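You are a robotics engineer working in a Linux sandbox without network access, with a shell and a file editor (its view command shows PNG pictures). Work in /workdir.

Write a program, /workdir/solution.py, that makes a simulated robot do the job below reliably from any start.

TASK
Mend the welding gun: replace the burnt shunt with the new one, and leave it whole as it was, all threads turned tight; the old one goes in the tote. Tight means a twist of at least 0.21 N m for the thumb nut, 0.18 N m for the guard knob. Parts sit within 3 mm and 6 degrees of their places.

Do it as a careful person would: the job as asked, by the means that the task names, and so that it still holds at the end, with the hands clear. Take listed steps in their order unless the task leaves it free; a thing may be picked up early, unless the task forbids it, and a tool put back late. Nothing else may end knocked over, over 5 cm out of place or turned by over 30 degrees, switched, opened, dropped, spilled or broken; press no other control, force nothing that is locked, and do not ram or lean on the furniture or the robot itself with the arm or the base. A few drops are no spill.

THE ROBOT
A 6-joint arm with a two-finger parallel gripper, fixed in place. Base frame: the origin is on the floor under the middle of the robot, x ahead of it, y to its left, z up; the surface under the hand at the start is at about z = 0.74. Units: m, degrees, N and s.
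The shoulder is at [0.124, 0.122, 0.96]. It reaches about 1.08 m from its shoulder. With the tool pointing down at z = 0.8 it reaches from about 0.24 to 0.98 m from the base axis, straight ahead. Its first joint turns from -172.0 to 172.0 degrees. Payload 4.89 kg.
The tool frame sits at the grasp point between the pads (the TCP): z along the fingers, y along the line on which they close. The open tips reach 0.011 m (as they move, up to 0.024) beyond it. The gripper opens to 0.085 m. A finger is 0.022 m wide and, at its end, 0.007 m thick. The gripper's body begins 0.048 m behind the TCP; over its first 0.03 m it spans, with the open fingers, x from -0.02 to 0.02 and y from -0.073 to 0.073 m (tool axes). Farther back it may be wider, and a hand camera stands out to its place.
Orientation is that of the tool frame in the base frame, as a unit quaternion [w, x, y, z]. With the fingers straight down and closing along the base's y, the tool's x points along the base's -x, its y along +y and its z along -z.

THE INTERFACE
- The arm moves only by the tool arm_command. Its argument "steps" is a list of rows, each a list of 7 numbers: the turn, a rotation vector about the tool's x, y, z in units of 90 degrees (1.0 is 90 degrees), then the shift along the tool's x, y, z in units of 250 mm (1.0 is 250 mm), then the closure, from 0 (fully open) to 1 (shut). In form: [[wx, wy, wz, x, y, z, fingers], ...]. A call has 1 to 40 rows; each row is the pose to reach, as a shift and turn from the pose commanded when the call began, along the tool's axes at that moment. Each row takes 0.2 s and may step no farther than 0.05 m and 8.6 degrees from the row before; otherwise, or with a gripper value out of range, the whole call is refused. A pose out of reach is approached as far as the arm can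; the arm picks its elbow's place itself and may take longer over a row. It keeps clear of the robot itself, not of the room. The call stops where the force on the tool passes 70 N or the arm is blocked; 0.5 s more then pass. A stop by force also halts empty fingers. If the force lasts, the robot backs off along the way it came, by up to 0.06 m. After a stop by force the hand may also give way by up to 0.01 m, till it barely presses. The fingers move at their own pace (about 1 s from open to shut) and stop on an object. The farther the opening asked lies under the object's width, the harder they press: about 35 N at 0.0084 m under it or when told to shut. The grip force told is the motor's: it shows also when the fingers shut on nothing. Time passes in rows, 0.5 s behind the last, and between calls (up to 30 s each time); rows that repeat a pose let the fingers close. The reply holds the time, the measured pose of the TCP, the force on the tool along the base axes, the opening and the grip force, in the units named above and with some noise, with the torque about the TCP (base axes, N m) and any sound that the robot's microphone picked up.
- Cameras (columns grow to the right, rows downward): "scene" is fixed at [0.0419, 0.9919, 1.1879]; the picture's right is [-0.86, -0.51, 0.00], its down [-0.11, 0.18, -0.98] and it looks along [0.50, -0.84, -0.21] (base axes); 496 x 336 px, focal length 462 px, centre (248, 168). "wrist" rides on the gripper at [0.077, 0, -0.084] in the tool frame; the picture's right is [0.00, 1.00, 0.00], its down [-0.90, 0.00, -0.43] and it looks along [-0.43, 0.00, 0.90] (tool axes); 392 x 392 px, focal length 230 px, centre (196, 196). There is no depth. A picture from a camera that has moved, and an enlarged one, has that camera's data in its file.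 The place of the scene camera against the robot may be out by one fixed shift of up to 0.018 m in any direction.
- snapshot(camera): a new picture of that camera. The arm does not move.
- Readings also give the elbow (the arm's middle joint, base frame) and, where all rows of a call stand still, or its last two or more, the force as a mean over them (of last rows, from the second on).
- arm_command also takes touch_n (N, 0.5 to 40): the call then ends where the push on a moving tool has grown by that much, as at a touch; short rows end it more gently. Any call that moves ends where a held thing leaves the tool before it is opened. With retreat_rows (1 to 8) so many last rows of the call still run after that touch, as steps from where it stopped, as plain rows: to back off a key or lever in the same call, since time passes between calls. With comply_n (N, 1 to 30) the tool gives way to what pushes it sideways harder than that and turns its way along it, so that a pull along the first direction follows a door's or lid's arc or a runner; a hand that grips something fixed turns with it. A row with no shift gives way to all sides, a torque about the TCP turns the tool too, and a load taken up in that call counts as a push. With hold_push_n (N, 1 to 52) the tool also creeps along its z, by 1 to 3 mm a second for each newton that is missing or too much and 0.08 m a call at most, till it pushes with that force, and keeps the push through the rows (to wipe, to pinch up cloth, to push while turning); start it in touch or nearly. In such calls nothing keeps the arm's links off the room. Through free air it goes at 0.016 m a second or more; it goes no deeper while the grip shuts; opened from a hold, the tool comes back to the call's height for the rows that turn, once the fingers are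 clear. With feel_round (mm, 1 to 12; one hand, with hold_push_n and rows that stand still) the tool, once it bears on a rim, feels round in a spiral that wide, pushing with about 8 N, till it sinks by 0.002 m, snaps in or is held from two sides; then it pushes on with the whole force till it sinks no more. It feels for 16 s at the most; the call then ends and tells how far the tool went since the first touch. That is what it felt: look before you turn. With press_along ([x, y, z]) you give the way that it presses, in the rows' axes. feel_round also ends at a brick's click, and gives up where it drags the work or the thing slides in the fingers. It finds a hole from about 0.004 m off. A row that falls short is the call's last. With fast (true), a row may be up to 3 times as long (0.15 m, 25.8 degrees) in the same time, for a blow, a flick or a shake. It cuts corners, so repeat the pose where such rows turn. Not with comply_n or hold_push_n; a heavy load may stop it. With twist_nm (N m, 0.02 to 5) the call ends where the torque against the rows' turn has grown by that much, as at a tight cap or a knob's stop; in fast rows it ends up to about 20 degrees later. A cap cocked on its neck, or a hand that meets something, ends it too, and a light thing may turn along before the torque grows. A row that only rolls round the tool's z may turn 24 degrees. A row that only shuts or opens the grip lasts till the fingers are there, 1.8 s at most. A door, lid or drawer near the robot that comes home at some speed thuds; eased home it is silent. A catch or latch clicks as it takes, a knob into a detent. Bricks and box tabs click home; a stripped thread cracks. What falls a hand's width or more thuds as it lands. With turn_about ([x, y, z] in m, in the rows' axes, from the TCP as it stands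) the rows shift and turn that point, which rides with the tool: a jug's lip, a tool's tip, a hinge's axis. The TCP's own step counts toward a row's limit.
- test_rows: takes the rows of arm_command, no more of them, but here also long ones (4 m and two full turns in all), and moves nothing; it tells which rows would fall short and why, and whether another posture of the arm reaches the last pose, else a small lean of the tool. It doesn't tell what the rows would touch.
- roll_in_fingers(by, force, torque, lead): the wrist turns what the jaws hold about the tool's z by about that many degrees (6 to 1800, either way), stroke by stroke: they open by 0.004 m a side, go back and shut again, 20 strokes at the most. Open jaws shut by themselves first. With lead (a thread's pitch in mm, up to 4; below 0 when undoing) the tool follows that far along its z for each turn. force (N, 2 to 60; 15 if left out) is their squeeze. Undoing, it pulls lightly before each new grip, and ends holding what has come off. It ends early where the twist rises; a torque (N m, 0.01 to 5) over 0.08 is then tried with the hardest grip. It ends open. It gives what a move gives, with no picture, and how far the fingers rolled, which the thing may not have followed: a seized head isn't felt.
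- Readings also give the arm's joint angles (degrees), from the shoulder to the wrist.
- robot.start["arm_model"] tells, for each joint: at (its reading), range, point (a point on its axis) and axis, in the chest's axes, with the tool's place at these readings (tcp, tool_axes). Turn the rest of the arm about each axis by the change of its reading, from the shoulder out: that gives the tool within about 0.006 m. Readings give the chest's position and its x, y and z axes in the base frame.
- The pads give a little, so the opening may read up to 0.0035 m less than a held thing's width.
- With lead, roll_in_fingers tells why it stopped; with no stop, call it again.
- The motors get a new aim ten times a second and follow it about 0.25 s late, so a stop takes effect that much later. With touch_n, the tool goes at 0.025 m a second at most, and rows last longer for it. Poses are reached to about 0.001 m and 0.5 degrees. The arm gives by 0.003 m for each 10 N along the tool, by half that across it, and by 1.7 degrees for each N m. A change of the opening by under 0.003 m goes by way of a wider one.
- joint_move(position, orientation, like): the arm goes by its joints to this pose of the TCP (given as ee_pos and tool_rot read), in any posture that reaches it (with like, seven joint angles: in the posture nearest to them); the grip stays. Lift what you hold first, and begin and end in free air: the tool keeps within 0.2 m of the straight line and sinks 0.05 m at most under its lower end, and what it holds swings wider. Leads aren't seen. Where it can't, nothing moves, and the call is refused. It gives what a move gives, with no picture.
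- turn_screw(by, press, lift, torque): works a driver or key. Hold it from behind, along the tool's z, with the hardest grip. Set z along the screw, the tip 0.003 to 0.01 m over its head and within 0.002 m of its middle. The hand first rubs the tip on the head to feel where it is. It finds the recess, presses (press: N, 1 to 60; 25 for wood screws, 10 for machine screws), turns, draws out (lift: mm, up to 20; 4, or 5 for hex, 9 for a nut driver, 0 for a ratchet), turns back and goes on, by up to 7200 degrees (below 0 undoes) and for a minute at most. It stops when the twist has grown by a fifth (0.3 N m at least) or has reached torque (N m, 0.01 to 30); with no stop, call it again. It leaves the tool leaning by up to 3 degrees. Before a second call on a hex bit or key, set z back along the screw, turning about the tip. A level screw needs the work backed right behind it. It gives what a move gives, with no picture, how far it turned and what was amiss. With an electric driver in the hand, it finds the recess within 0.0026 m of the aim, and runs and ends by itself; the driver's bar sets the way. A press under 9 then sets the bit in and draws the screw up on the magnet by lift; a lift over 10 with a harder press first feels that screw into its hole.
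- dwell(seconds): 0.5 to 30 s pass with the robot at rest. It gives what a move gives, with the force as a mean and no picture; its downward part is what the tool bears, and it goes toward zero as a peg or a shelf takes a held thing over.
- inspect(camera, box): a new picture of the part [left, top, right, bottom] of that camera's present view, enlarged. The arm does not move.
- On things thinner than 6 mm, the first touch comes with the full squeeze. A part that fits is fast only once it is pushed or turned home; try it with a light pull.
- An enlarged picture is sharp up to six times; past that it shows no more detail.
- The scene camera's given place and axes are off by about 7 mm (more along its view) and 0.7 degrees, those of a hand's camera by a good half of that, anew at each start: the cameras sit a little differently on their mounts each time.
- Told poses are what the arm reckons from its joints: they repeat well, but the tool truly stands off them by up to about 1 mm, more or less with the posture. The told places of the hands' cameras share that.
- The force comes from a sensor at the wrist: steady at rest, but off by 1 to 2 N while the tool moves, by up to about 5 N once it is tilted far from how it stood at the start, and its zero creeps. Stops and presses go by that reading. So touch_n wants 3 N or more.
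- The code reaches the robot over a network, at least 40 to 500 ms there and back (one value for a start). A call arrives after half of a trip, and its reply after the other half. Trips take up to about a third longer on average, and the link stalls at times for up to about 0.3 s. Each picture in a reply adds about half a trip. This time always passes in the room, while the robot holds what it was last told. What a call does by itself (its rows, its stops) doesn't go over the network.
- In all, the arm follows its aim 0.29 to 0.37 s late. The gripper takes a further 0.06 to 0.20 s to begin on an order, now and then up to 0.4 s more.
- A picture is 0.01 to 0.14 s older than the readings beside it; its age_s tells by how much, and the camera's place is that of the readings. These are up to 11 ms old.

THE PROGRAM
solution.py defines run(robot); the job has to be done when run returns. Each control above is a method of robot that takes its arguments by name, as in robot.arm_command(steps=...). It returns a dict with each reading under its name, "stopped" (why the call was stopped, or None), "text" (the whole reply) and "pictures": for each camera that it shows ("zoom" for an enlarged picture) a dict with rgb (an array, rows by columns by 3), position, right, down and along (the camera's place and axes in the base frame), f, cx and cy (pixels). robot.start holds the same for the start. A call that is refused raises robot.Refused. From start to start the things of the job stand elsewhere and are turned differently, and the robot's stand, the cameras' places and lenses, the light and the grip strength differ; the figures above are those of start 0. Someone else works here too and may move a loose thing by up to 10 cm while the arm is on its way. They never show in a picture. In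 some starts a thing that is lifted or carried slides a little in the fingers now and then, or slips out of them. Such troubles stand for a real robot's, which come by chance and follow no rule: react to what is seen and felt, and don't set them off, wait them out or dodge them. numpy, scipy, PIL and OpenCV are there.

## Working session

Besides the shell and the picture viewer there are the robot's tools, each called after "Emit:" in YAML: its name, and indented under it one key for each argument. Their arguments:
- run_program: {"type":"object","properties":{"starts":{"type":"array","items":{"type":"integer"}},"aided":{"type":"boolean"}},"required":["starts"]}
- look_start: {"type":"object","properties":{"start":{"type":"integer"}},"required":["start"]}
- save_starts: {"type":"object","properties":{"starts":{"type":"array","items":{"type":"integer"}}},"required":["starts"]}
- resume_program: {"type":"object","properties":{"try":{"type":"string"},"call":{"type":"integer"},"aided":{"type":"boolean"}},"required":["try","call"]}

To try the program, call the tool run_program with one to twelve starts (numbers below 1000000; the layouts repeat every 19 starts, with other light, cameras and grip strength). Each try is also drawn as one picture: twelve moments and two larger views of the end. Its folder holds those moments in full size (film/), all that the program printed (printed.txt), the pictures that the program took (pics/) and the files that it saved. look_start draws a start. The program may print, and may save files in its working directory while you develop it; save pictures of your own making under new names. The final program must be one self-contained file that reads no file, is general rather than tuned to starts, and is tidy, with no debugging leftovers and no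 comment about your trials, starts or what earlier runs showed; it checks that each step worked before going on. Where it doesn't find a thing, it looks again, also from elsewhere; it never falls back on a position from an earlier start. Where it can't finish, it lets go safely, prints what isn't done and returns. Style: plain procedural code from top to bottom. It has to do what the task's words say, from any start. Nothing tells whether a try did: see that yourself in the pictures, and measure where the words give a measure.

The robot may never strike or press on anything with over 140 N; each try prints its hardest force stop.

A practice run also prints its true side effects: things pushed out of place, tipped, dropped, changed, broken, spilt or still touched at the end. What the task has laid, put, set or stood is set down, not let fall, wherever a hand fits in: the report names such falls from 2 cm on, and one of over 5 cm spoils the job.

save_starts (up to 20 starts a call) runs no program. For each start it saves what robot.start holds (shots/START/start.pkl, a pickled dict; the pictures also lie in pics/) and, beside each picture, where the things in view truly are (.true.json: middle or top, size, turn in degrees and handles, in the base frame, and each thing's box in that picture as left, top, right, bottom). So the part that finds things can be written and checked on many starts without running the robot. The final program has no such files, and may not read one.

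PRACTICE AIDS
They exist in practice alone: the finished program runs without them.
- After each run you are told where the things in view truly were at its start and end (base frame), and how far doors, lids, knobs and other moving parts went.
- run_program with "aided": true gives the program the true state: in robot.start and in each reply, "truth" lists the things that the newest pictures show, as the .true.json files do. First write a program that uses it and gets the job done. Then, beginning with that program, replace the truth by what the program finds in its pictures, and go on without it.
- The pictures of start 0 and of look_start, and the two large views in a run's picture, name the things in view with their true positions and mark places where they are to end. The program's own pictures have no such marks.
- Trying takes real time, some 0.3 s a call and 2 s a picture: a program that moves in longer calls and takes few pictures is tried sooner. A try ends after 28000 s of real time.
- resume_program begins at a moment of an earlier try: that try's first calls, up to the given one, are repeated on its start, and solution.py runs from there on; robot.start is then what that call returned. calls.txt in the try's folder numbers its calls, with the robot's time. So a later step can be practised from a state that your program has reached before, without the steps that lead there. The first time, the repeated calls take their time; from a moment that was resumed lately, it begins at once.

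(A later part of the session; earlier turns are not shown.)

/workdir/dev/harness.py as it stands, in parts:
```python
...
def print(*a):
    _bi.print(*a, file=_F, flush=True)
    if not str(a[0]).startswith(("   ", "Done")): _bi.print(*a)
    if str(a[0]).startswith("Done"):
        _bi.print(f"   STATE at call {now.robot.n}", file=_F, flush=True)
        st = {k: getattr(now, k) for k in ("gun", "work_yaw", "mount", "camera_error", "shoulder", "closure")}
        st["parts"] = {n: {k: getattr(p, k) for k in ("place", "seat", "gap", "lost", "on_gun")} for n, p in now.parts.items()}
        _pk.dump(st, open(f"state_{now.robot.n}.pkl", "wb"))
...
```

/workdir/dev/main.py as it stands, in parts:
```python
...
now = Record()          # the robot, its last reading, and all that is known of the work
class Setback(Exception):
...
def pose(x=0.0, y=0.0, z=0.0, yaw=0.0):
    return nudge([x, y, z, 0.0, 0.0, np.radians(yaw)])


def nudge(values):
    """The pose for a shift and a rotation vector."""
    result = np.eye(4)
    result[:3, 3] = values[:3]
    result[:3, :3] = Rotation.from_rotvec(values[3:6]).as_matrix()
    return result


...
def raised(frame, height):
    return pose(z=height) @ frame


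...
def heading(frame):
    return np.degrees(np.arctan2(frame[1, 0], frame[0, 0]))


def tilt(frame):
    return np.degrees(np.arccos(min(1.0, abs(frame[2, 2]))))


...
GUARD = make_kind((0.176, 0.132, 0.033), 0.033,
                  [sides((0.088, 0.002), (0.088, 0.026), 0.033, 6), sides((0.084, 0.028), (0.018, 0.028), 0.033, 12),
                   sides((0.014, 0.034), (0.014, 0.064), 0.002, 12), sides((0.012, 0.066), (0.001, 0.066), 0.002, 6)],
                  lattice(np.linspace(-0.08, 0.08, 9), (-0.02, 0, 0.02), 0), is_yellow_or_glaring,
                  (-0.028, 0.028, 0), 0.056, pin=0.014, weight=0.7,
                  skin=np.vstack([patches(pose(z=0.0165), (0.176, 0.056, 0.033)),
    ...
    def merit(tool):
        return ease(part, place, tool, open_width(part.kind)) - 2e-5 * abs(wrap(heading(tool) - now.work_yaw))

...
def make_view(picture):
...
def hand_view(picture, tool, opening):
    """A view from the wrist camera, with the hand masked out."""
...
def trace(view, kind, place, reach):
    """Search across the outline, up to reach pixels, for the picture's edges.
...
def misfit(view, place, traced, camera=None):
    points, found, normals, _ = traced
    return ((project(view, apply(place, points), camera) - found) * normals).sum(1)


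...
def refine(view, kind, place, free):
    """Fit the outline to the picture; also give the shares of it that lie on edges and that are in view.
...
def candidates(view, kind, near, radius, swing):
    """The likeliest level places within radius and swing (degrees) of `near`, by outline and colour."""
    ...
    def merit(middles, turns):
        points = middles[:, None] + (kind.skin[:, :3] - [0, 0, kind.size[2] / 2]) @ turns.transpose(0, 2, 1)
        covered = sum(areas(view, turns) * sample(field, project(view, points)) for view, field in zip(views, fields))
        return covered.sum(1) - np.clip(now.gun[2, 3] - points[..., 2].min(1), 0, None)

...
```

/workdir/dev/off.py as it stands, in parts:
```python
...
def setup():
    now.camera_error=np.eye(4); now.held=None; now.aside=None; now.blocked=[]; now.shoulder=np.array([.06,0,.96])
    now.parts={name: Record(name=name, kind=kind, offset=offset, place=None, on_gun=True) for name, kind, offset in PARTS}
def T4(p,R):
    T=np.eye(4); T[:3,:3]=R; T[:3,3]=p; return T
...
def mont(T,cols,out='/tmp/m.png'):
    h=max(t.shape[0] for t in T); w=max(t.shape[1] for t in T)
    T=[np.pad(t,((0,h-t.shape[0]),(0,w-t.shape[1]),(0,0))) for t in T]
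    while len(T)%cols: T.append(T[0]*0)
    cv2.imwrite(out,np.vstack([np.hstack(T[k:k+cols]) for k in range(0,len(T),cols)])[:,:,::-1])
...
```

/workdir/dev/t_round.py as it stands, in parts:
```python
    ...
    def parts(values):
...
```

View /workdir/runs/039_start50/film.png

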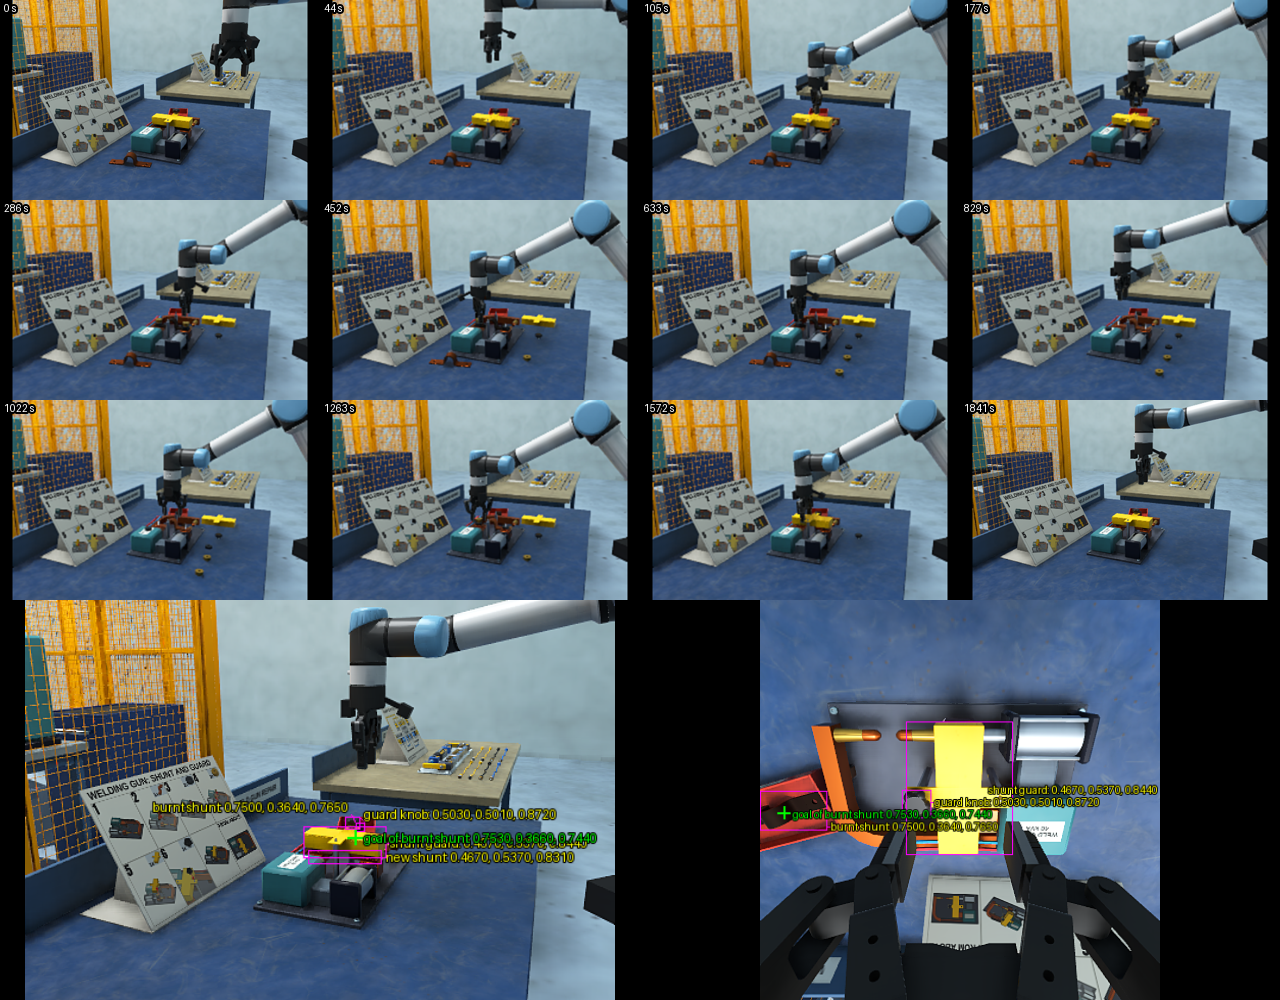

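```bash
cd /workdir/runs; ls 039_start46/pics | tail -62 | tr '\n' ' '; echo; sed -n '560,692p' 039_start46/calls.txt | grep -v arm_command | tr '\n' ';'
```

```text
506_wrist.json 506_wrist.png 509_wrist.json 509_wrist.png 512_wrist.json 512_wrist.png 515_wrist.json 515_wrist.png 519_zoom.json 519_zoom.png 527_zoom.json 527_zoom.png 528_zoom.json 528_zoom.png 574_zoom.json 574_zoom.png 578_wrist.json 578_wrist.png 581_wrist.json 581_wrist.png 584_wrist.json 584_wrist.png 587_wrist.json 587_wrist.png 591_zoom.json 591_zoom.png 600_zoom.json 600_zoom.png 601_zoom.json 601_zoom.png 647_zoom.json 647_zoom.png 653_wrist.json 653_wrist.png 656_wrist.json 656_wrist.png 659_wrist.json 659_wrist.png 662_wrist.json 662_wrist.png 666_wrist.json 666_wrist.png 674_wrist.json 674_wrist.png 681_wrist.json 681_wrist.png 687_wrist.json 687_wrist.png 690_wrist.json 690_wrist.png 693_wrist.json 693_wrist.png 696_wrist.json 696_wrist.png 700_zoom.json 700_zoom.png 707_zoom.json 707_zoom.png 708_zoom.json 708_zoom.png 750_zoom.json 750_zoom.png 
582 1278.5 s roll_in_fingers;585 1293.6 s roll_in_fingers;589 1297.3 s inspect;595 1305.7 s snapshot;598 1309.3 s snapshot;601 1313.0 s snapshot;604 1316.7 s snapshot;608 1332.5 s snapshot;615 1348.7 s snapshot;622 1359.2 s snapshot;628 1367.3 s snapshot;631 1370.8 s snapshot;634 1374.2 s snapshot;637 1377.7 s snapshot;641 1393.7 s inspect;648 1406.7 s inspect;649 1407.0 s inspect;682 1528.1 s roll_in_fingers;685 1543.5 s roll_in_fingers;689 1548.1 s inspect;
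```

```bash
cd /workdir/dev; cat > verify.py <<'E'
import sys,glob,cv2,numpy as np
from off import mont
T=[]
for run in sorted(glob.glob(f'/workdir/runs/{sys.argv[1]}_*')):
    calls=[l.split()[3] for l in open(run+'/calls.txt')]
    pics=[p for p in sorted(glob.glob(run+'/pics/*.png'),key=lambda p:int(p.split('/')[-1].split('_')[0])) if not p.split('/')[-1].startswith('000_')]
    shots=[i for i,c in enumerate(calls) if c in('snapshot','inspect')]
    assert len(shots)==len(pics),(run,len(shots),len(pics))
    rolls=[i for i,c in enumerate(calls) if c=='roll_in_fingers']
    after=sorted({min(k for k,s in enumerate(shots) if s>r) for r in rolls})
    print(run,len(rolls),after)
    ks=after[:2]+[after[1]+3]+after[2:3]
    for k in ks:
        im=cv2.imread(pics[k])[:,:,::-1]
        if k==after[1]+3: im=im[40:300,66:326]
        im=cv2.resize(im,(190,190),interpolation=cv2.INTER_AREA).copy(); cv2.putText(im,run.split('start')[1],(3,14),0,0.5,(0,255,0)); T.append(im)
mont(T,8)
E
python verify.py 039
```

```text
/workdir/runs/039_start46 6 [75, 83, 98]
/workdir/runs/039_start47 6 [75, 128, 143]
/workdir/runs/039_start48 6 [75, 83, 98]
/workdir/runs/039_start49 6 [77, 85, 100]
/workdir/runs/039_start50 6 [106, 114, 142]
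/workdir/runs/039_start51 6 [75, 83, 98]
/workdir/runs/039_start52 6 [104, 112, 127]
/workdir/runs/039_start54 6 [76, 84, 99]
/workdir/runs/039_start55 6 [75, 83, 98]
/workdir/runs/039_start72 6 [75, 83, 98]
```

View /tmp/m.png

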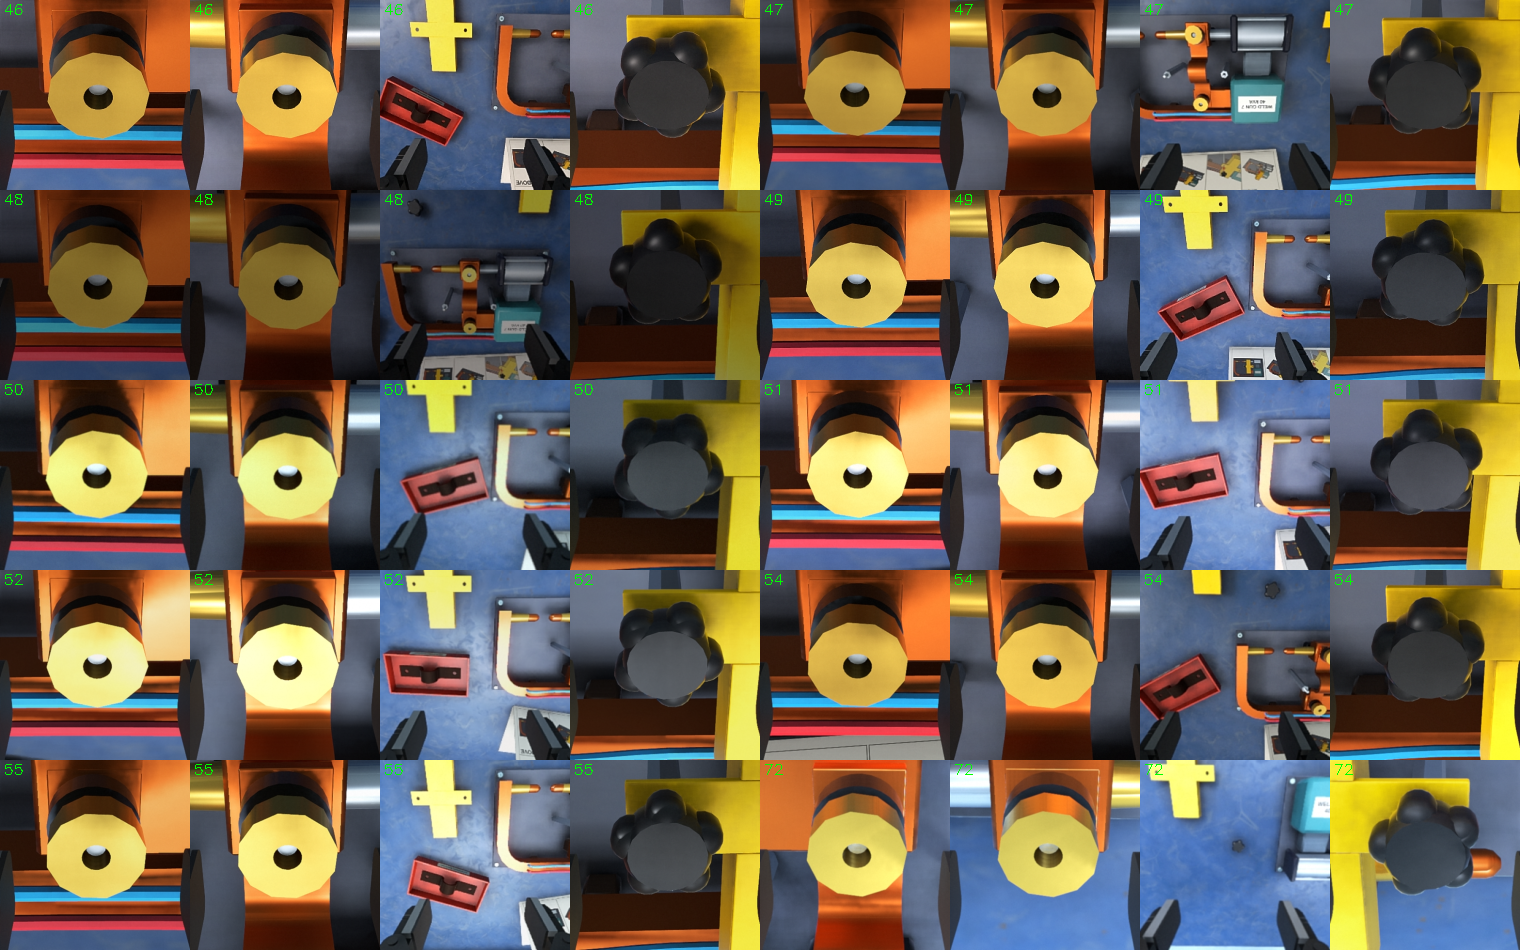

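```bash
cd /workdir/dev; python - <<'E'
import glob,cv2,numpy as np
from off import mont
run='/workdir/runs/039_start50'
calls=[l.split() for l in open(run+'/calls.txt')]
pics=[p for p in sorted(glob.glob(run+'/pics/*.png'),key=lambda p:int(p.split('/')[-1].split('_')[0])) if not p.split('/')[-1].startswith('000_')]
shots=[c for c in calls if c[3] in('snapshot','inspect')]
T=[]
for k,(c,p) in enumerate(zip(shots,pics)):
    if 820<float(c[1])<1075 and (k<58 or True):
        im=cv2.resize(cv2.imread(p)[:,:,::-1],(196,196),interpolation=cv2.INTER_AREA).copy(); cv2.putText(im,f'{k} #{c[0]} {c[1]}',(3,14),0,0.45,(0,255,0)); T.append(im)
mont(T,8)
E
```

```text
(no output)
```

View /tmp/m.png

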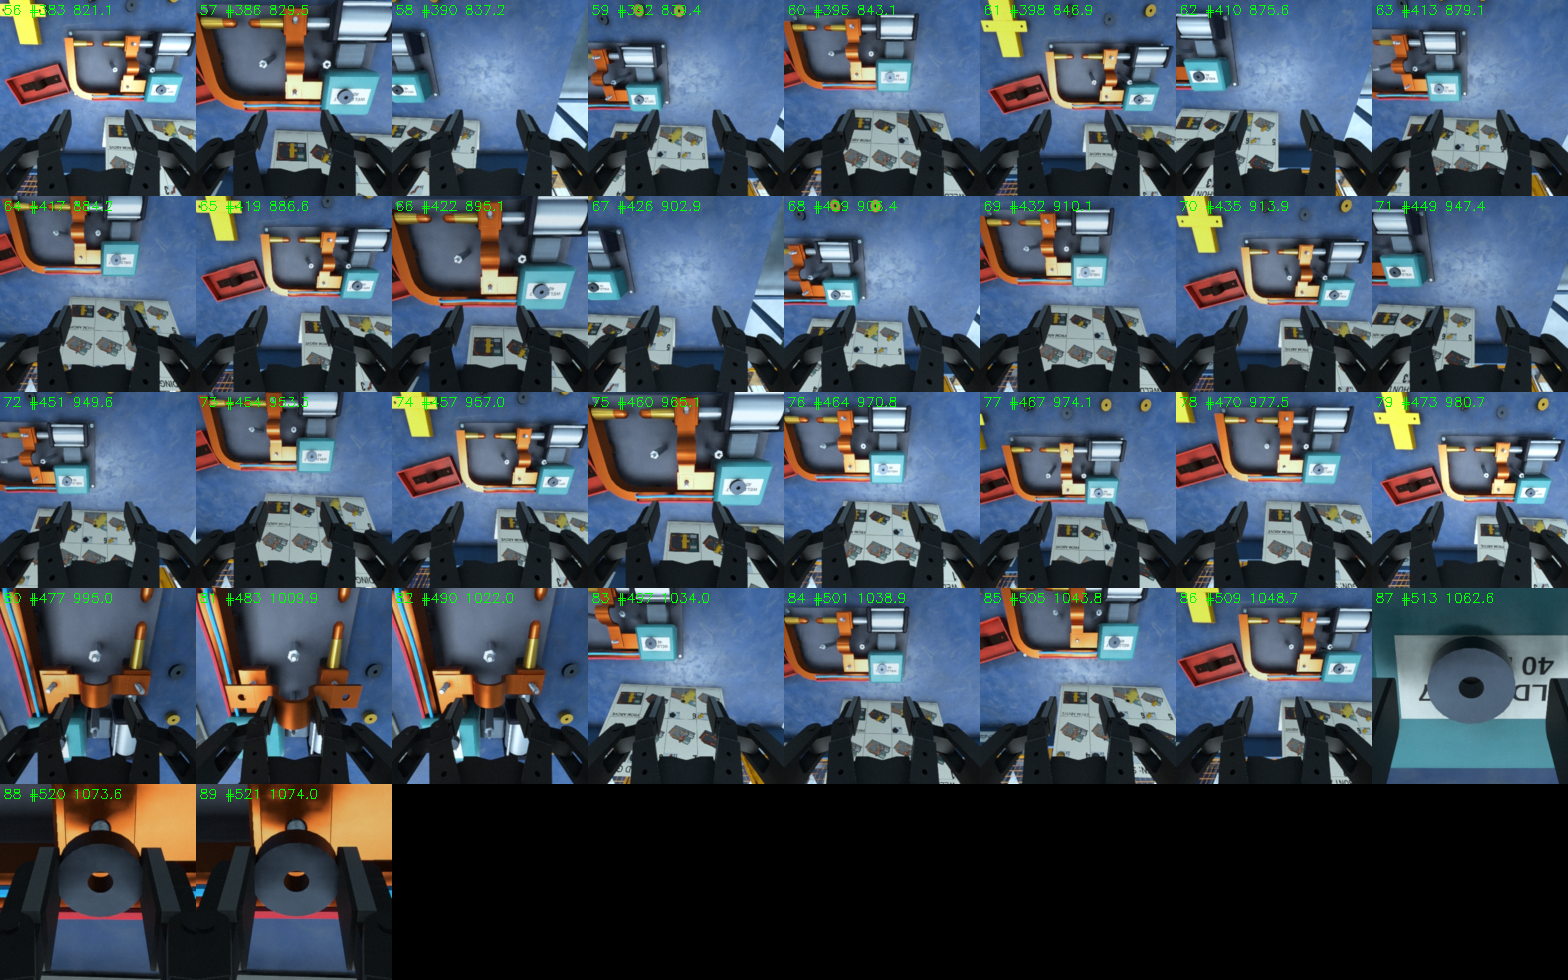

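```bash
cd /workdir/dev; python - <<'E'
import glob,cv2,numpy as np
from off import mont
run='/workdir/runs/039_start50'
calls=[l.split() for l in open(run+'/calls.txt')]
pics=[p for p in sorted(glob.glob(run+'/pics/*.png'),key=lambda p:int(p.split('/')[-1].split('_')[0])) if not p.split('/')[-1].startswith('000_')]
shots=[c for c in calls if c[3] in('snapshot','inspect')]
T=[]
for k,(c,p) in enumerate(zip(shots,pics)):
    if k in (49,50,51,52,57,80,81,82):
        im=cv2.imread(p)[:,:,::-1].copy(); cv2.putText(im,f'{k} #{c[0]} {c[1]}',(3,14),0,0.45,(0,255,0)); T.append(im)
mont(T,4)
E
sed -n '355,412p' ../runs/039_start50/calls.txt | tr '\n' ';' | sed 's/ s arm_command/ a/g'
```

```text
355 778.8 a;356 781.6 a;357 781.7 s snapshot;358 783.5 a;359 787.9 a;360 789.5 a;361 790.9 a;362 792.2 a;363 793.5 a;364 793.7 s snapshot;365 795.5 a;366 796.8 a;367 800.4 a;368 801.7 a;369 801.8 s snapshot;370 804.2 a;371 807.3 a;372 808.6 a;373 808.8 s snapshot;374 810.8 a;375 812.2 a;376 812.3 s snapshot;377 814.5 a;378 815.9 a;379 817.3 a;380 817.4 s snapshot;381 819.6 a;382 821.0 a;383 821.1 s snapshot;384 827.5 a;385 829.4 a;386 829.5 s snapshot;387 832.4 a;388 835.8 a;389 837.1 a;390 837.2 s snapshot;391 839.3 a;392 839.4 s snapshot;393 841.6 a;394 843.0 a;395 843.1 s snapshot;396 845.4 a;397 846.8 a;398 846.9 s snapshot;399 849.0 a;400 851.2 a;401 853.1 a;402 860.5 a;403 862.2 a;404 864.0 a;405 867.8 a;406 869.1 a;407 871.1 a;408 874.1 a;409 875.5 a;410 875.6 s snapshot;411 877.6 a;412 879.0 a;
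```

View /tmp/m.png

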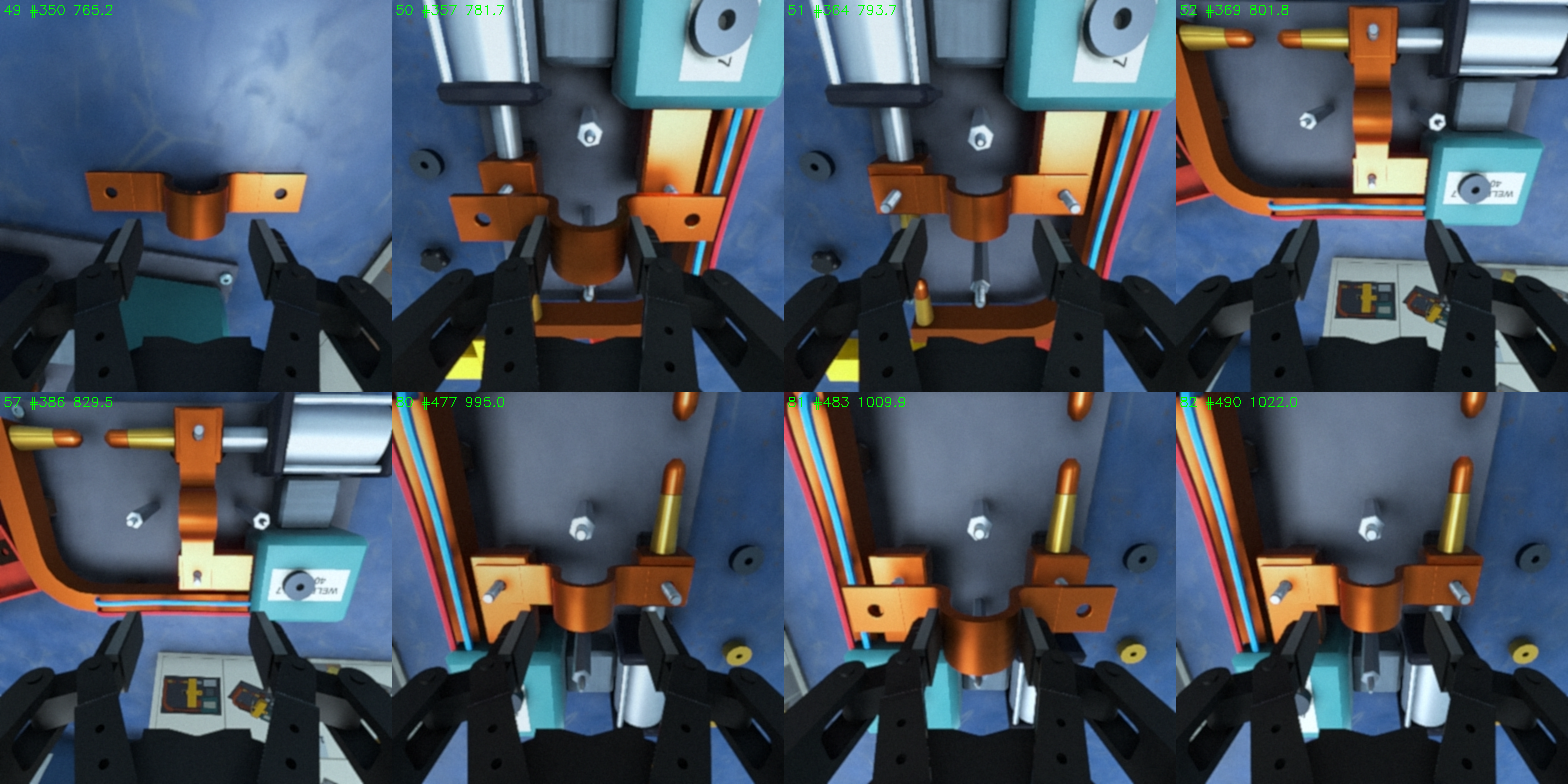

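```bash
cd /workdir; grep -h "r0.006" runs/03[0-8]*/log.txt | grep "new shunt" | cut -c1-170 | sort -t' ' -k13 | awk '{print}' | head -50; echo; for n in "guard" "nut" "washer" "knob"; do echo $n; grep -h "r0.006" runs/03[0-8]*/log.txt | grep " $n \(OK\|NONE\)" | sed 's/.*\(OK\|NONE\).*merit\([0-9.]*\).*tl\([0-9.]*\).*/\1 \2 \3/' | sort -k2 -n | head -6 | tr '\n' ';'; echo;  grep -h "r0.006" runs/03[0-8]*/log.txt | grep " $n \(OK\|NONE\)" | sed 's/.*\(OK\|NONE\).*merit\([0-9.]*\).*tl\([0-9.]*\).*/\1 \2 \3/' | sort -k3 -n -r | head -6 | tr '\n' ';'; echo; done; cat runs/039_start50/pics/000_wrist.json
```

```text
   @145 new shunt OK r0.006 free=True score0.64 sup0.69 vis1.00 merit1.33 next0.00 at[0.3602, 0.5712, 0.8098] h43.2 tl5.0 err([0.2, -0.8, -0.2], -1.8, 0)
   @81 new shunt OK r0.006 free=True score0.69 sup0.66 vis1.00 merit1.35 next0.00 at[0.5008, -0.501, 0.8093] h-43.2 tl2.6 err([-2.2, 0.0, -0.7], 1.8, 0)
   @28 new shunt OK r0.006 free=True score0.67 sup0.70 vis1.00 merit1.36 next0.00 at[0.5587, 0.5589, 0.8103] h-135.0 tl0.8 err([0.7, -1.1, 0.3], -0.0, 0)
   @60 new shunt OK r0.006 free=True score0.66 sup0.72 vis1.00 merit1.39 next0.00 at[0.3953, 0.6083, 0.8089] h43.5 tl3.9 err([-0.7, 0.3, -1.1], -1.5, 0)
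   @64 new shunt OK r0.006 free=True score0.65 sup0.75 vis1.00 merit1.40 next0.00 at[0.3961, 0.5379, 0.8101] h44.7 tl3.9 err([-0.9, -0.1, 0.1], -1.3, 0)
   @191 new shunt OK r0.006 free=True score0.69 sup0.71 vis1.00 merit1.40 next0.00 at[0.4299, 0.5, 0.81] h46.9 tl3.0 err([-1.1, -3.0, -0.0], 1.9, 0)
   @69 new shunt OK r0.006 free=True score0.73 sup0.67 vis1.00 merit1.40 next0.00 at[0.7586, 0.0487, 0.8102] h2.0 tl3.2 err([-2.4, -1.3, 0.2], 2.0, 0)
   @30 new shunt OK r0.006 free=True score0.72 sup0.70 vis1.00 merit1.41 next0.00 at[0.361, 0.5728, 0.8105] h44.3 tl1.3 err([-0.0, -0.2, 0.5], -0.7, 0)
   @60 new shunt OK r0.006 free=True score0.68 sup0.77 vis1.00 merit1.45 next0.00 at[0.4672, 0.4665, 0.8108] h45.2 tl1.2 err([0.2, -1.5, 0.8], 0.2, 0)
   @42 new shunt OK r0.006 free=True score0.65 sup0.77 vis0.96 merit1.45 next0.00 at[0.537, 0.5371, 0.8106] h45.7 tl2.7 err([-1.0, -0.9, 0.6], 1.7, 0)
   @42 new shunt OK r0.006 free=True score0.69 sup0.74 vis0.97 merit1.45 next1.37 at[0.4995, 0.5007, 0.8099] h47.4 tl4.6 err([-2.5, -1.3, -0.1], 2.4, 0)
   @118 new shunt OK r0.006 free=True score0.72 sup0.75 vis0.96 merit1.50 next0.00 at[0.5371, 0.467, 0.8094] h44.6 tl0.6 err([0.1, 0.0, -0.6], 0.6, 0)
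   @127 new shunt OK r0.006 free=True score0.69 sup0.83 vis1.00 merit1.52 next0.00 at[0.537, 0.5372, 0.8093] h45.0 tl0.6 err([0.0, -0.8, -0.7], -0.0, 0)
   @157 new shunt OK r0.006 free=True score0.69 sup0.77 vis0.91 merit1.54 next0.00 at[0.6093, -0.0012, 0.8103] h0.5 tl2.1 err([0.3, -0.2, 0.3], 0.5, 0)
   @50 new shunt OK r0.006 free=True score0.71 sup0.85 vis1.00 merit1.56 next0.00 at[0.4673, 0.5381, 0.8098] h44.3 tl1.0 err([0.3, 0.1, -0.2], 0.3, 0)
   @30 new shunt OK r0.006 free=True score0.69 sup0.83 vis0.96 merit1.56 next0.00 at[0.6106, -0.0002, 0.8098] h0.3 tl3.8 err([-0.4, -0.2, -0.2], 1.3, 0)
   @42 new shunt OK r0.006 free=True score0.72 sup0.82 vis0.96 merit1.57 next0.00 at[0.4308, 0.5025, 0.8097] h44.8 tl2.1 err([-0.2, -0.5, -0.3], -0.2, 0)
   @60 new shunt OK r0.006 free=True score0.69 sup0.85 vis0.96 merit1.57 next0.00 at[0.4672, 0.5368, 0.8105] h44.5 tl1.3 err([-0.8, -1.2, 0.5], -0.5, 0)
   @70 new shunt OK r0.006 free=True score0.70 sup0.87 vis1.00 merit1.57 next0.00 at[0.6602, -0.1511, 0.8106] h-0.3 tl1.3 err([-0.8, -0.1, 0.6], -0.3, 0)
   @209 new shunt OK r0.006 free=True score0.71 sup0.88 vis1.00 merit1.58 next0.00 at[0.5734, 0.5002, 0.8102] h45.3 tl1.8 err([1.4, -0.8, 0.2], 0.3, 0)
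   @107 new shunt OK r0.006 free=True score0.71 sup0.87 vis1.00 merit1.58 next0.00 at[0.6612, -0.1487, 0.81] h-0.5 tl0.8 err([0.2, 1.3, -0.0], -0.5, 0)
   @50 new shunt OK r0.006 free=True score0.72 sup0.80 vis0.91 merit1.59 next0.00 at[0.6104, -0.051, 0.8112] h-0.8 tl1.3 err([-0.6, -1.0, 1.2], 0.2, 0)
   @126 new shunt OK r0.006 free=True score0.78 sup0.90 vis1.00 merit1.69 next0.00 at[0.4667, 0.4667, 0.8095] h44.8 tl1.6 err([-0.3, -0.3, -0.5], -0.2, 0)

guard
OK 1.82 0.0;OK 1.91 0.2;OK 1.92 0.0;OK 1.92 0.1;OK 1.93 0.0;OK 1.93 0.1;
OK 1.97 0.4;OK 1.97 0.2;OK 1.95 0.2;OK 1.91 0.2;OK 1.98 0.1;OK 1.96 0.1;
nut
OK 1.76 0.8;OK 1.84 0.2;OK 1.88 0.8;OK 1.90 0.2;OK 1.90 0.3;OK 1.90 0.6;
OK 1.94 0.8;OK 1.88 0.8;OK 1.76 0.8;OK 1.90 0.7;OK 1.91 0.6;OK 1.90 0.6;
washer
OK 1.73 0.1;OK 1.75 0.3;OK 1.75 0.6;OK 1.77 0.3;OK 1.77 0.7;OK 1.79 0.1;
OK 1.84 0.8;OK 1.77 0.7;OK 1.83 0.6;OK 1.82 0.6;OK 1.75 0.6;OK 1.88 0.5;
knob
OK 1.59 1.0;OK 1.66 0.1;OK 1.71 0.6;OK 1.74 0.3;OK 1.74 0.3;OK 1.74 0.5;
OK 1.59 1.0;OK 1.76 0.8;OK 1.84 0.7;OK 1.90 0.6;OK 1.77 0.6;OK 1.71 0.6;
{"position": [0.0116, 0.5113, 1.1935], "right": [0.0002, 1.0, 0.0008], "down": [0.9031, -0.0005, 0.4295], "along": [0.4295, 0.0007, -0.9031], "f": 230.3, "cx": 196.0, "cy": 196.0, "age_s": 0.02}
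```

```bash
cd /workdir/dev; cat > replay.py <<'E'
import json,sys
from off import *
def load(run):
    calls=[l.split() for l in open(run+'/calls.txt')]
    pics=[p for p in sorted(glob.glob(run+'/pics/*.png'),key=lambda p:int(p.split('/')[-1].split('_')[0])) if not p.split('/')[-1].startswith('000_')]
    return pics
def pic(p):
    d=json.load(open(p[:-4]+'.json')); d['rgb']=cv2.imread(p)[:,:,::-1]; return d
MOUNT=T4([0.077,0,-0.084],np.array([[0,1,0],[-0.9031,0,-0.4295],[-0.4295,0,0.9031]]).T)
def view(p,opening):
    d=pic(p); return hand_view(d,make_view(d).told@inv(MOUNT),opening)
def calib(pics,gun):
    setup(); now.gun=gun; seat=gun@pose(z=0.088); views=[view(p,0.085) for p in pics[2:8]]
    unpack=lambda v:(nudge(v[:6]/1000),pose(v[6]/1000,v[7]/1000,0,v[8]/10))
    values=np.zeros(9)
    for reach in (16,10,6,3,2,2):
        e,s=unpack(values)
        for v in views: v.camera=v.told@e
        tr=[trace(v,GUARD,seat@s,reach) for v in views]
        values=least_squares(lambda x:np.concatenate([misfit(v,seat@unpack(x)[1],t,v.told@unpack(x)[0]) for v,t in zip(views,tr)]),values,loss='cauchy',f_scale=reach/6).x
    now.camera_error,s=unpack(values); now.gun=seat@s@inv(seat)@gun
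if __name__=='__main__':
    pics=load('/workdir/runs/039_start50'); calib(pics,pose(0.467,0.537,0.74,45))
    part=now.parts['new shunt']; part.lost=False; seat=now.gun@pose(z=0.07)
    for k,r,lifts in ((51,0.006,(0,0.003)),(52,0.025,(-0.012,-0.006,0,0.006,0.012)),(57,0.025,(-0.012,-0.006,0,0.006,0.012)),(82,0.006,(0,0.003))):
        v=view(pics[k],0.06)
        for s,g in [c for l in lifts for c in candidates(v,part.kind,raised(seat,l),r,20)]:
            p,sup,vis=refine(v,part.kind,g,True); print(k,'merit %.2f'%(min(1,s/max(vis,.01))+sup),np.round((inv(seat)@p)[:3,3]*1e3,1),'tilt %.1f'%tilt(p),'yaw %.1f'%heading(inv(seat)@p))
E
python replay.py
```

```text
51 merit 1.46 [-1.  -0.3  0.7] tilt 1.2 yaw 0.7
51 merit 1.26 [ 0.3 -2.1  0.6] tilt 1.8 yaw 0.1
52 merit 1.17 [ -4.8   0.4 -15. ] tilt 0.5 yaw 0.7
52 merit 0.90 [25.1 -2.9 -6. ] tilt 8.8 yaw -2.5
52 merit 0.86 [  0.8 -18.4  -2.4] tilt 15.8 yaw 17.8
52 merit 0.76 [-7.9 22.1 -5.3] tilt 15.3 yaw 20.6
52 merit 1.48 [-4.1 -0.   2.3] tilt 10.0 yaw 0.3
52 merit 0.89 [23.4 -1.1 23.7] tilt 40.1 yaw -3.2
52 merit 0.70 [-5.9 21.6 -1.2] tilt 7.7 yaw 19.3
52 merit 0.85 [  1.4 -20.4  -2.6] tilt 11.3 yaw 19.3
52 merit 1.50 [-4.2 -0.   2.3] tilt 10.0 yaw 0.3
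52 merit 0.72 [-2.7 20.1 13.5] tilt 2.5 yaw 18.0
52 merit 0.85 [20.2 -2.4  2.1] tilt 3.7 yaw -2.0
52 merit 0.82 [  2.5 -22.8  -1.2] tilt 5.4 yaw 20.6
52 merit 1.48 [-4.2 -0.   2.3] tilt 10.0 yaw 0.3
52 merit 0.73 [-2.9 20.1 12.5] tilt 2.2 yaw 17.7
52 merit 0.86 [21.2 -2.6  3.1] tilt 4.1 yaw -2.1
52 merit 0.89 [-20.1  -1.    7.9] tilt 8.9 yaw 1.9
52 merit 1.40 [-4.1 -0.   2.3] tilt 9.8 yaw 0.4
52 merit 0.85 [-1.9 21.2 20. ] tilt 28.0 yaw 17.4
52 merit 0.89 [19.8 -1.6  9.7] tilt 8.8 yaw -1.6
52 merit 0.92 [-31.7   0.5  24.3] tilt 2.2 yaw -1.6
57 merit 1.16 [ -4.3  -0.7 -15.5] tilt 0.6 yaw -0.0
57 merit 0.71 [-7.7 22.5 -9.7] tilt 11.1 yaw 20.6
57 merit 0.86 [  7.3 -21.  -14.7] tilt 15.2 yaw 17.7
57 merit 0.82 [20.3 -2.8 -2.1] tilt 5.0 yaw -2.1
57 merit 1.46 [-2.8 -0.   0.7] tilt 6.8 yaw 0.2
57 merit 0.77 [-3.3 19.8  8.7] tilt 1.4 yaw 17.7
57 merit 0.86 [  5.8 -22.2  -7.5] tilt 1.0 yaw 20.1
57 merit 0.83 [22.  -1.3 20. ] tilt 34.7 yaw -3.0
57 merit 1.48 [-2.8 -0.   0.7] tilt 6.9 yaw 0.3
57 merit 0.78 [-3.2 20.   9.9] tilt 5.1 yaw 18.3
57 merit 0.81 [20.2 -2.1 26.6] tilt 20.5 yaw -1.0
57 merit 0.83 [  3.1 -22.4  -1.5] tilt 2.1 yaw 20.1
57 merit 1.50 [-2.7 -0.   0.8] tilt 6.7 yaw 0.2
57 merit 0.78 [-2.9 19.8 11.5] tilt 1.2 yaw 18.1
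57 merit 0.84 [  2.5 -24.5   2. ] tilt 29.5 yaw 19.7
57 merit 0.83 [20.4 -1.7  9.7] tilt 6.6 yaw -1.3
57 merit 1.41 [-4.7  0.   6.6] tilt 4.8 yaw -0.1
57 merit 0.89 [-2.3 20.9 17.7] tilt 27.6 yaw 17.1
57 merit 0.82 [20.4 -1.8  9.6] tilt 6.6 yaw -1.3
57 merit 0.78 [ -2.4 -20.8  12. ] tilt 19.7 yaw 20.3
82 merit 1.49 [-0.5  0.5  0.1] tilt 1.7 yaw -0.9
82 merit 1.45 [-0.6  0.5  0.1] tilt 1.7 yaw -0.9
```

```bash
cd /workdir/dev; cat > margins.py <<'E'
import glob,re,collections,numpy as np
G=collections.defaultdict(list)
for f in sorted(glob.glob('/workdir/runs/03[0-8]*/log.txt')+glob.glob('/workdir/runs/04*/log.txt')):
    for l in open(f):
        m=re.match(r'\s+@(\d+) (.*?) (OK|NONE) r(\S+) free=(\w+) score\S+ sup\S+ vis(\S+) merit(\S+) next(\S+) at(\[.*?\]) h\S+ tl(\S+) err(.*)',l)
        if m:
            err=eval(m[11]); e=np.linalg.norm(err[0]) if err else -1
            G[(m[2].replace('front ','').replace('rear ',''),m[4],m[5])].append((m[3],float(m[7]),e,float(m[10]),f.split('/')[-2]+'@'+m[1]))
for k in sorted(G):
    v=G[k]; ok=[x for x in v if x[0]=='OK']; no=[x for x in v if x[0]=='NONE' and 0<=x[2]<5]
    print(k,'n',len(v),'ok',len(ok),'minmerit',sorted(x[1] for x in ok)[:3],'maxerr',[(round(x[2],1),x[4]) for x in sorted(ok,key=lambda x:-x[2])[:2]],'tilt',sorted(x[3] for x in ok)[-2:],'missed',[(x[1],x[4]) for x in no][:4])
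E
python margins.py | sed 's/np.float64//g' | cut -c1-300; cd ..; cat runs/03[0-8]*/log.txt | grep "^Trying" | sed 's/front \|rear //' | sort | uniq -c | sort -rn
```

```text
('burnt shunt', '0.012', 'False') n 32 ok 32 minmerit [1.25, 1.27, 1.3] maxerr [((1.7), '037_start35@73'), ((1.6), '035_start6@41')] tilt [0.0, 0.0] missed []
('burnt shunt', '0.025', 'True') n 71 ok 22 minmerit [1.25, 1.29, 1.3] maxerr [((79.9), '034_start1@112'), ((79.6), '034_start1@146')] tilt [19.3, 26.8] missed [(0.89, '034_start1@62'), (1.44, '038_start37@46')]
('burnt shunt', '0.030', 'False') n 23 ok 23 minmerit [1.63, 1.65, 1.65] maxerr [((1.9), '031_start9@36'), ((1.6), '038_start43@138')] tilt [0.0, 0.0] missed []
('burnt shunt', '0.100', 'False') n 11 ok 11 minmerit [1.35, 1.51, 1.56] maxerr [((3.4), '035_start2@51'), ((1.6), '037_start31@298')] tilt [0.0, 0.0] missed []
('burnt shunt', '0.252', 'False') n 18 ok 4 minmerit [1.83, 1.84, 1.85] maxerr [((1.0), '035_start10@51'), ((0.9), '034_start1@14')] tilt [0.0, 0.0] missed []
('burnt shunt', '0.360', 'False') n 36 ok 0 minmerit [] maxerr [] tilt [] missed []
('burnt shunt', '0.384', 'False') n 38 ok 0 minmerit [] maxerr [] tilt [] missed []
('guard', '0.006', 'True') n 19 ok 19 minmerit [1.82, 1.91, 1.92] maxerr [((2.1), '031_start9@76'), ((1.9), '038_start43@185')] tilt [0.2, 0.4] missed []
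('guard', '0.012', 'False') n 37 ok 37 minmerit [1.61, 1.8, 1.8] maxerr [((1.6), '036_start20@16'), ((1.5), '038_start41@16')] tilt [0.0, 0.0] missed []
('guard', '0.012', 'True') n 19 ok 19 minmerit [1.67, 1.69, 1.69] maxerr [((1.8), '038_start43@184'), ((1.7), '037_start35@247')] tilt [0.8, 0.8] missed []
('guard', '0.025', 'True') n 52 ok 29 minmerit [1.45, 1.52, 1.53] maxerr [((51.6), '036_start30@136'), ((30.9), '035_start14@139')] tilt [15.7, 28.0] missed [(1.16, '035_start2@183'), (1.33, '036_start21@52')]
('guard', '0.100', 'False') n 71 ok 64 minmerit [1.35, 1.37, 1.39] maxerr [((30.9), '035_start14@174'), ((30.9), '035_start14@164')] tilt [0.0, 0.0] missed []
('guard', '0.252', 'False') n 14 ok 2 minmerit [1.97, 1.98] maxerr [((1.0), '035_start12@133'), ((0.5), '030_start5@11')] tilt [0.0, 0.0] missed []
('guard', '0.300', 'True') n 45 ok 44 minmerit [1.62, 1.65, 1.66] maxerr [((13.4), '037_start34@1'), ((13.0), '031_start8@0')] tilt [1.3, 2.1] missed []
('guard', '0.360', 'False') n 25 ok 0 minmerit [] maxerr [] tilt [] missed []
('guard', '0.384', 'False') n 34 ok 0 minmerit [] maxerr [] tilt [] missed [(1.39, '035_start14@111'), (1.4, '035_start14@128'), (1.45, '035_start2@120'), (1.42, '035_start2@132')]
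('knob', '0.006', 'True') n 17 ok 17 minmerit [1.59, 1.66, 1.71] maxerr [((2.5), '031_start9@83'), ((2.2), '035_start10@128')] tilt [0.8, 1.0] missed []
('knob', '0.012', 'False') n 103 ok 95 minmerit [1.38, 1.48, 1.49] maxerr [((2.0), '031_start9@82'), ((1.9), '031_start9@10')] tilt [0.0, 0.0] missed []
('knob', '0.012', 'True') n 17 ok 17 minmerit [1.53, 1.55, 1.57] maxerr [((1.8), '038_start41@187'), ((1.6), '031_start9@81')] tilt [1.1, 1.3] missed []
('knob', '0.025', 'True') n 516 ok 50 minmerit [1.51, 1.52, 1.54] maxerr [((417.8), '036_start26@94'), ((416.6), '036_start26@105')] tilt [1.6, 1.6] missed [(0.93, '035_start13@47'), (0.83, '035_start13@85'), (0.87, '036_start23@60'), (1.06, '036_start29@88')]
('knob', '0.252', 'False') n 19 ok 0 minmerit [] maxerr [] tilt [] missed [(1.44, '035_start3@189'), (1.26, '035_start3@208'), (1.37, '035_start3@227'), (1.4, '035_start3@246')]
('knob', '0.360', 'False') n 51 ok 1 minmerit [1.64] maxerr [((307.3), '035_start13@134')] tilt [0.0] missed [(1.34, '035_start3@191'), (1.28, '035_start3@192'), (1.27, '035_start3@210'), (1.19, '035_start3@211')]
('knob', '0.384', 'False') n 53 ok 0 minmerit [] maxerr [] tilt [] missed [(1.26, '035_start3@190'), (1.27, '035_start3@209'), (1.18, '035_start3@213'), (1.3, '035_start3@228')]
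('new shunt', '0.006', 'True') n 23 ok 23 minmerit [1.33, 1.35, 1.36] maxerr [((3.2), '038_start39@191'), ((2.8), '031_start9@42')] tilt [4.6, 5.0] missed []
('new shunt', '0.012', 'True') n 23 ok 23 minmerit [1.64, 1.71, 1.72] maxerr [((2.2), '031_start7@41'), ((1.6), '035_start6@49')] tilt [2.0, 2.2] missed []
('new shunt', '0.025', 'True') n 36 ok 23 minmerit [1.44, 1.52, 1.53] maxerr [((69.7), '037_start35@124'), ((69.4), '037_start35@129')] tilt [27.2, 27.4] missed []
('new shunt', '0.100', 'False') n 42 ok 42 minmerit [1.48, 1.52, 1.55] maxerr [((162.9), '036_start25@62'), ((158.8), '036_start25@61')] tilt [0.0, 0.0] missed []
('new shunt', '0.252', 'False') n 21 ok 3 minmerit [1.77, 1.93, 1.94] maxerr [((0.8), '035_start10@73'), ((0.8), '030_start0@27')] tilt [0.0, 0.0] missed []
('new shunt', '0.360', 'False') n 55 ok 1 minmerit [1.56] maxerr [((175.3), '036_start25@56')] tilt [0.0] missed []
('new shunt', '0.384', 'False') n 55 ok 0 minmerit [] maxerr [] tilt [] missed []
('new shunt', '0.550', 'False') n 88 ok 44 minmerit [1.59, 1.64, 1.68] maxerr [((2.0), '036_start20@6'), ((2.0), '036_start28@6')] tilt [0.0, 0.0] missed []
('nut', '0.006', 'True') n 44 ok 44 minmerit [1.76, 1.84, 1.88] maxerr [((2.8), '038_start41@166'), ((2.7), '035_start11@316')] tilt [0.8, 0.8] missed []
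('nut', '0.012', 'False') n 181 ok 178 minmerit [1.25, 1.28, 1.72] maxerr [((125.4), '035_start6@122'), ((3.9), '036_start26@125')] tilt [0.0, 0.0] missed [(1.08, '036_start26@280'), (0.91, '036_start26@288')]
('nut', '0.012', 'True') n 49 ok 49 minmerit [1.45, 1.5, 1.51] maxerr [((294.7), '035_start6@133'), ((6.9), '036_start26@283')] tilt [2.5, 2.8] missed []
('nut', '0.025', 'True') n 134 ok 63 minmerit [1.45, 1.53, 1.62] maxerr [((286.2), '035_start6@111'), ((82.2), '035_start6@127')] tilt [29.0, 42.1] missed []
('nut', '0.252', 'False') n 1 ok 0 minmerit [] maxerr [] tilt [] missed [(1.07, '035_start6@100')]
('nut', '0.360', 'False') n 2 ok 0 minmerit [] maxerr [] tilt [] missed []
('nut', '0.384', 'False') n 3 ok 0 minmerit [] maxerr [] tilt [] missed [(1.2, '035_start6@101'), (1.21, '035_start6@105')]
('tote', '0.120', 'False') n 25 ok 25 minmerit [1.52, 1.53, 1.55] maxerr [((21.1), '038_start45@117'), ((4.1), '038_start43@137')] tilt [0.0, 0.0] missed []
('tote', '0.384', 'False') n 25 ok 25 minmerit [1.67, 1.7, 1.72] maxerr [((11.0), '030_start7@89'), ((1.8), '030_start7@41')] tilt [0.0, 0.0] missed []
('tote', '0.550', 'False') n 88 ok 44 minmerit [1.64, 1.64, 1.71] maxerr [((5.9), '036_start20@5'), ((5.5), '036_start22@5')] tilt [0.0, 0.0] missed []
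('washer', '0.006', 'True') n 46 ok 46 minmerit [1.73, 1.75, 1.75] maxerr [((2.1), '031_start9@49'), ((2.0), '038_start41@158')] tilt [0.7, 0.8] missed []
('washer', '0.012', 'False') n 198 ok 194 minmerit [1.69, 1.73, 1.74] maxerr [((2.9), '030_start5@40'), ((2.5), '030_start0@37')] tilt [0.0, 0.0] missed []
('washer', '0.012', 'True') n 47 ok 47 minmerit [1.91, 1.93, 1.93] maxerr [((2.5), '035_start2@74'), ((1.8), '035_start10@87')] tilt [1.3, 2.1] missed []
('washer', '0.025', 'True') n 137 ok 33 minmerit [1.25, 1.46, 1.72] maxerr [((24.0), '035_start3@140'), ((11.4), '035_start11@120')] tilt [15.7, 17.4] missed [(0.72, '036_start22@249')]
('washer', '0.252', 'False') n 13 ok 2 minmerit [1.94, 1.96] maxerr [((0.8), '035_start3@96'), ((0.6), '031_start8@44')] tilt [0.0, 0.0] missed [(1.21, '031_start8@34')]
('washer', '0.360', 'False') n 33 ok 0 minmerit [] maxerr [] tilt [] missed []
('washer', '0.384', 'False') n 33 ok 0 minmerit [] maxerr [] tilt [] missed []
     31 Trying again: the hand met something on its way.
     22 Trying again: the washer was let go on purpose.
     21 Trying again: the knob is not found standing level.
     13 Trying again: the new shunt is not found standing level.
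     11 Trying again: the knob does not stand level yet.
     11 Trying again: the fingers met something beside the guard.
     10 Trying again: the nut slipped out of the fingers.
     10 Trying again: the nut is not where it was.
     10 Trying again: the knob was let go on purpose.
      9 Trying again: the guard was let go on purpose.
      9 Trying again: the fingers shut to 0 mm, which is not the knob.
      8 Trying again: the nut was let go on purpose.
      8 Trying again: the fingers met something beside the washer.
      8 Trying again: the fingers met something beside the knob.
      8 Trying again: the fingers met something beside the burnt shunt.
      8 Trying again: the burnt shunt was let go on purpose.
      7 Trying again: the nut is not found standing level.
      7 Trying again: the new shunt slipped out of the fingers.
      6 Trying again: the guard is not found standing level.
      6 Trying again: the guard does not stand level yet.
      5 Trying again: the washer slipped out of the fingers.
      5 Trying again: the guard slipped out of the fingers.
      4 Trying again: the tote does not stay in one place.
      4 Trying again: the knob did not come away.
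      4 Trying again: the guard is not where it was.
      4 Trying again: the burnt shunt does not stand level yet.
      3 Trying again: the washer is not found standing level.
      3 Trying again: the knob slipped out of the fingers.
      2 Trying again: the nut does not stand level yet.
      2 Trying again: the new shunt was let go on purpose.
      2 Trying again: the new shunt does not stand level yet.
      2 Trying again: the knob is nowhere to be seen.
      2 Trying again: the knob is not where it was.
      2 Trying again: the burnt shunt slipped out of the fingers.
      1 Trying again: the washer is not where it was.
      1 Trying again: the nut did not take on its thread.
      1 Trying again: the fingers shut to 7 mm, which is not the nut.
      1 Trying again: the fingers met something beside the new shunt.
      1 Trying again: the burnt shunt did not come away.
```

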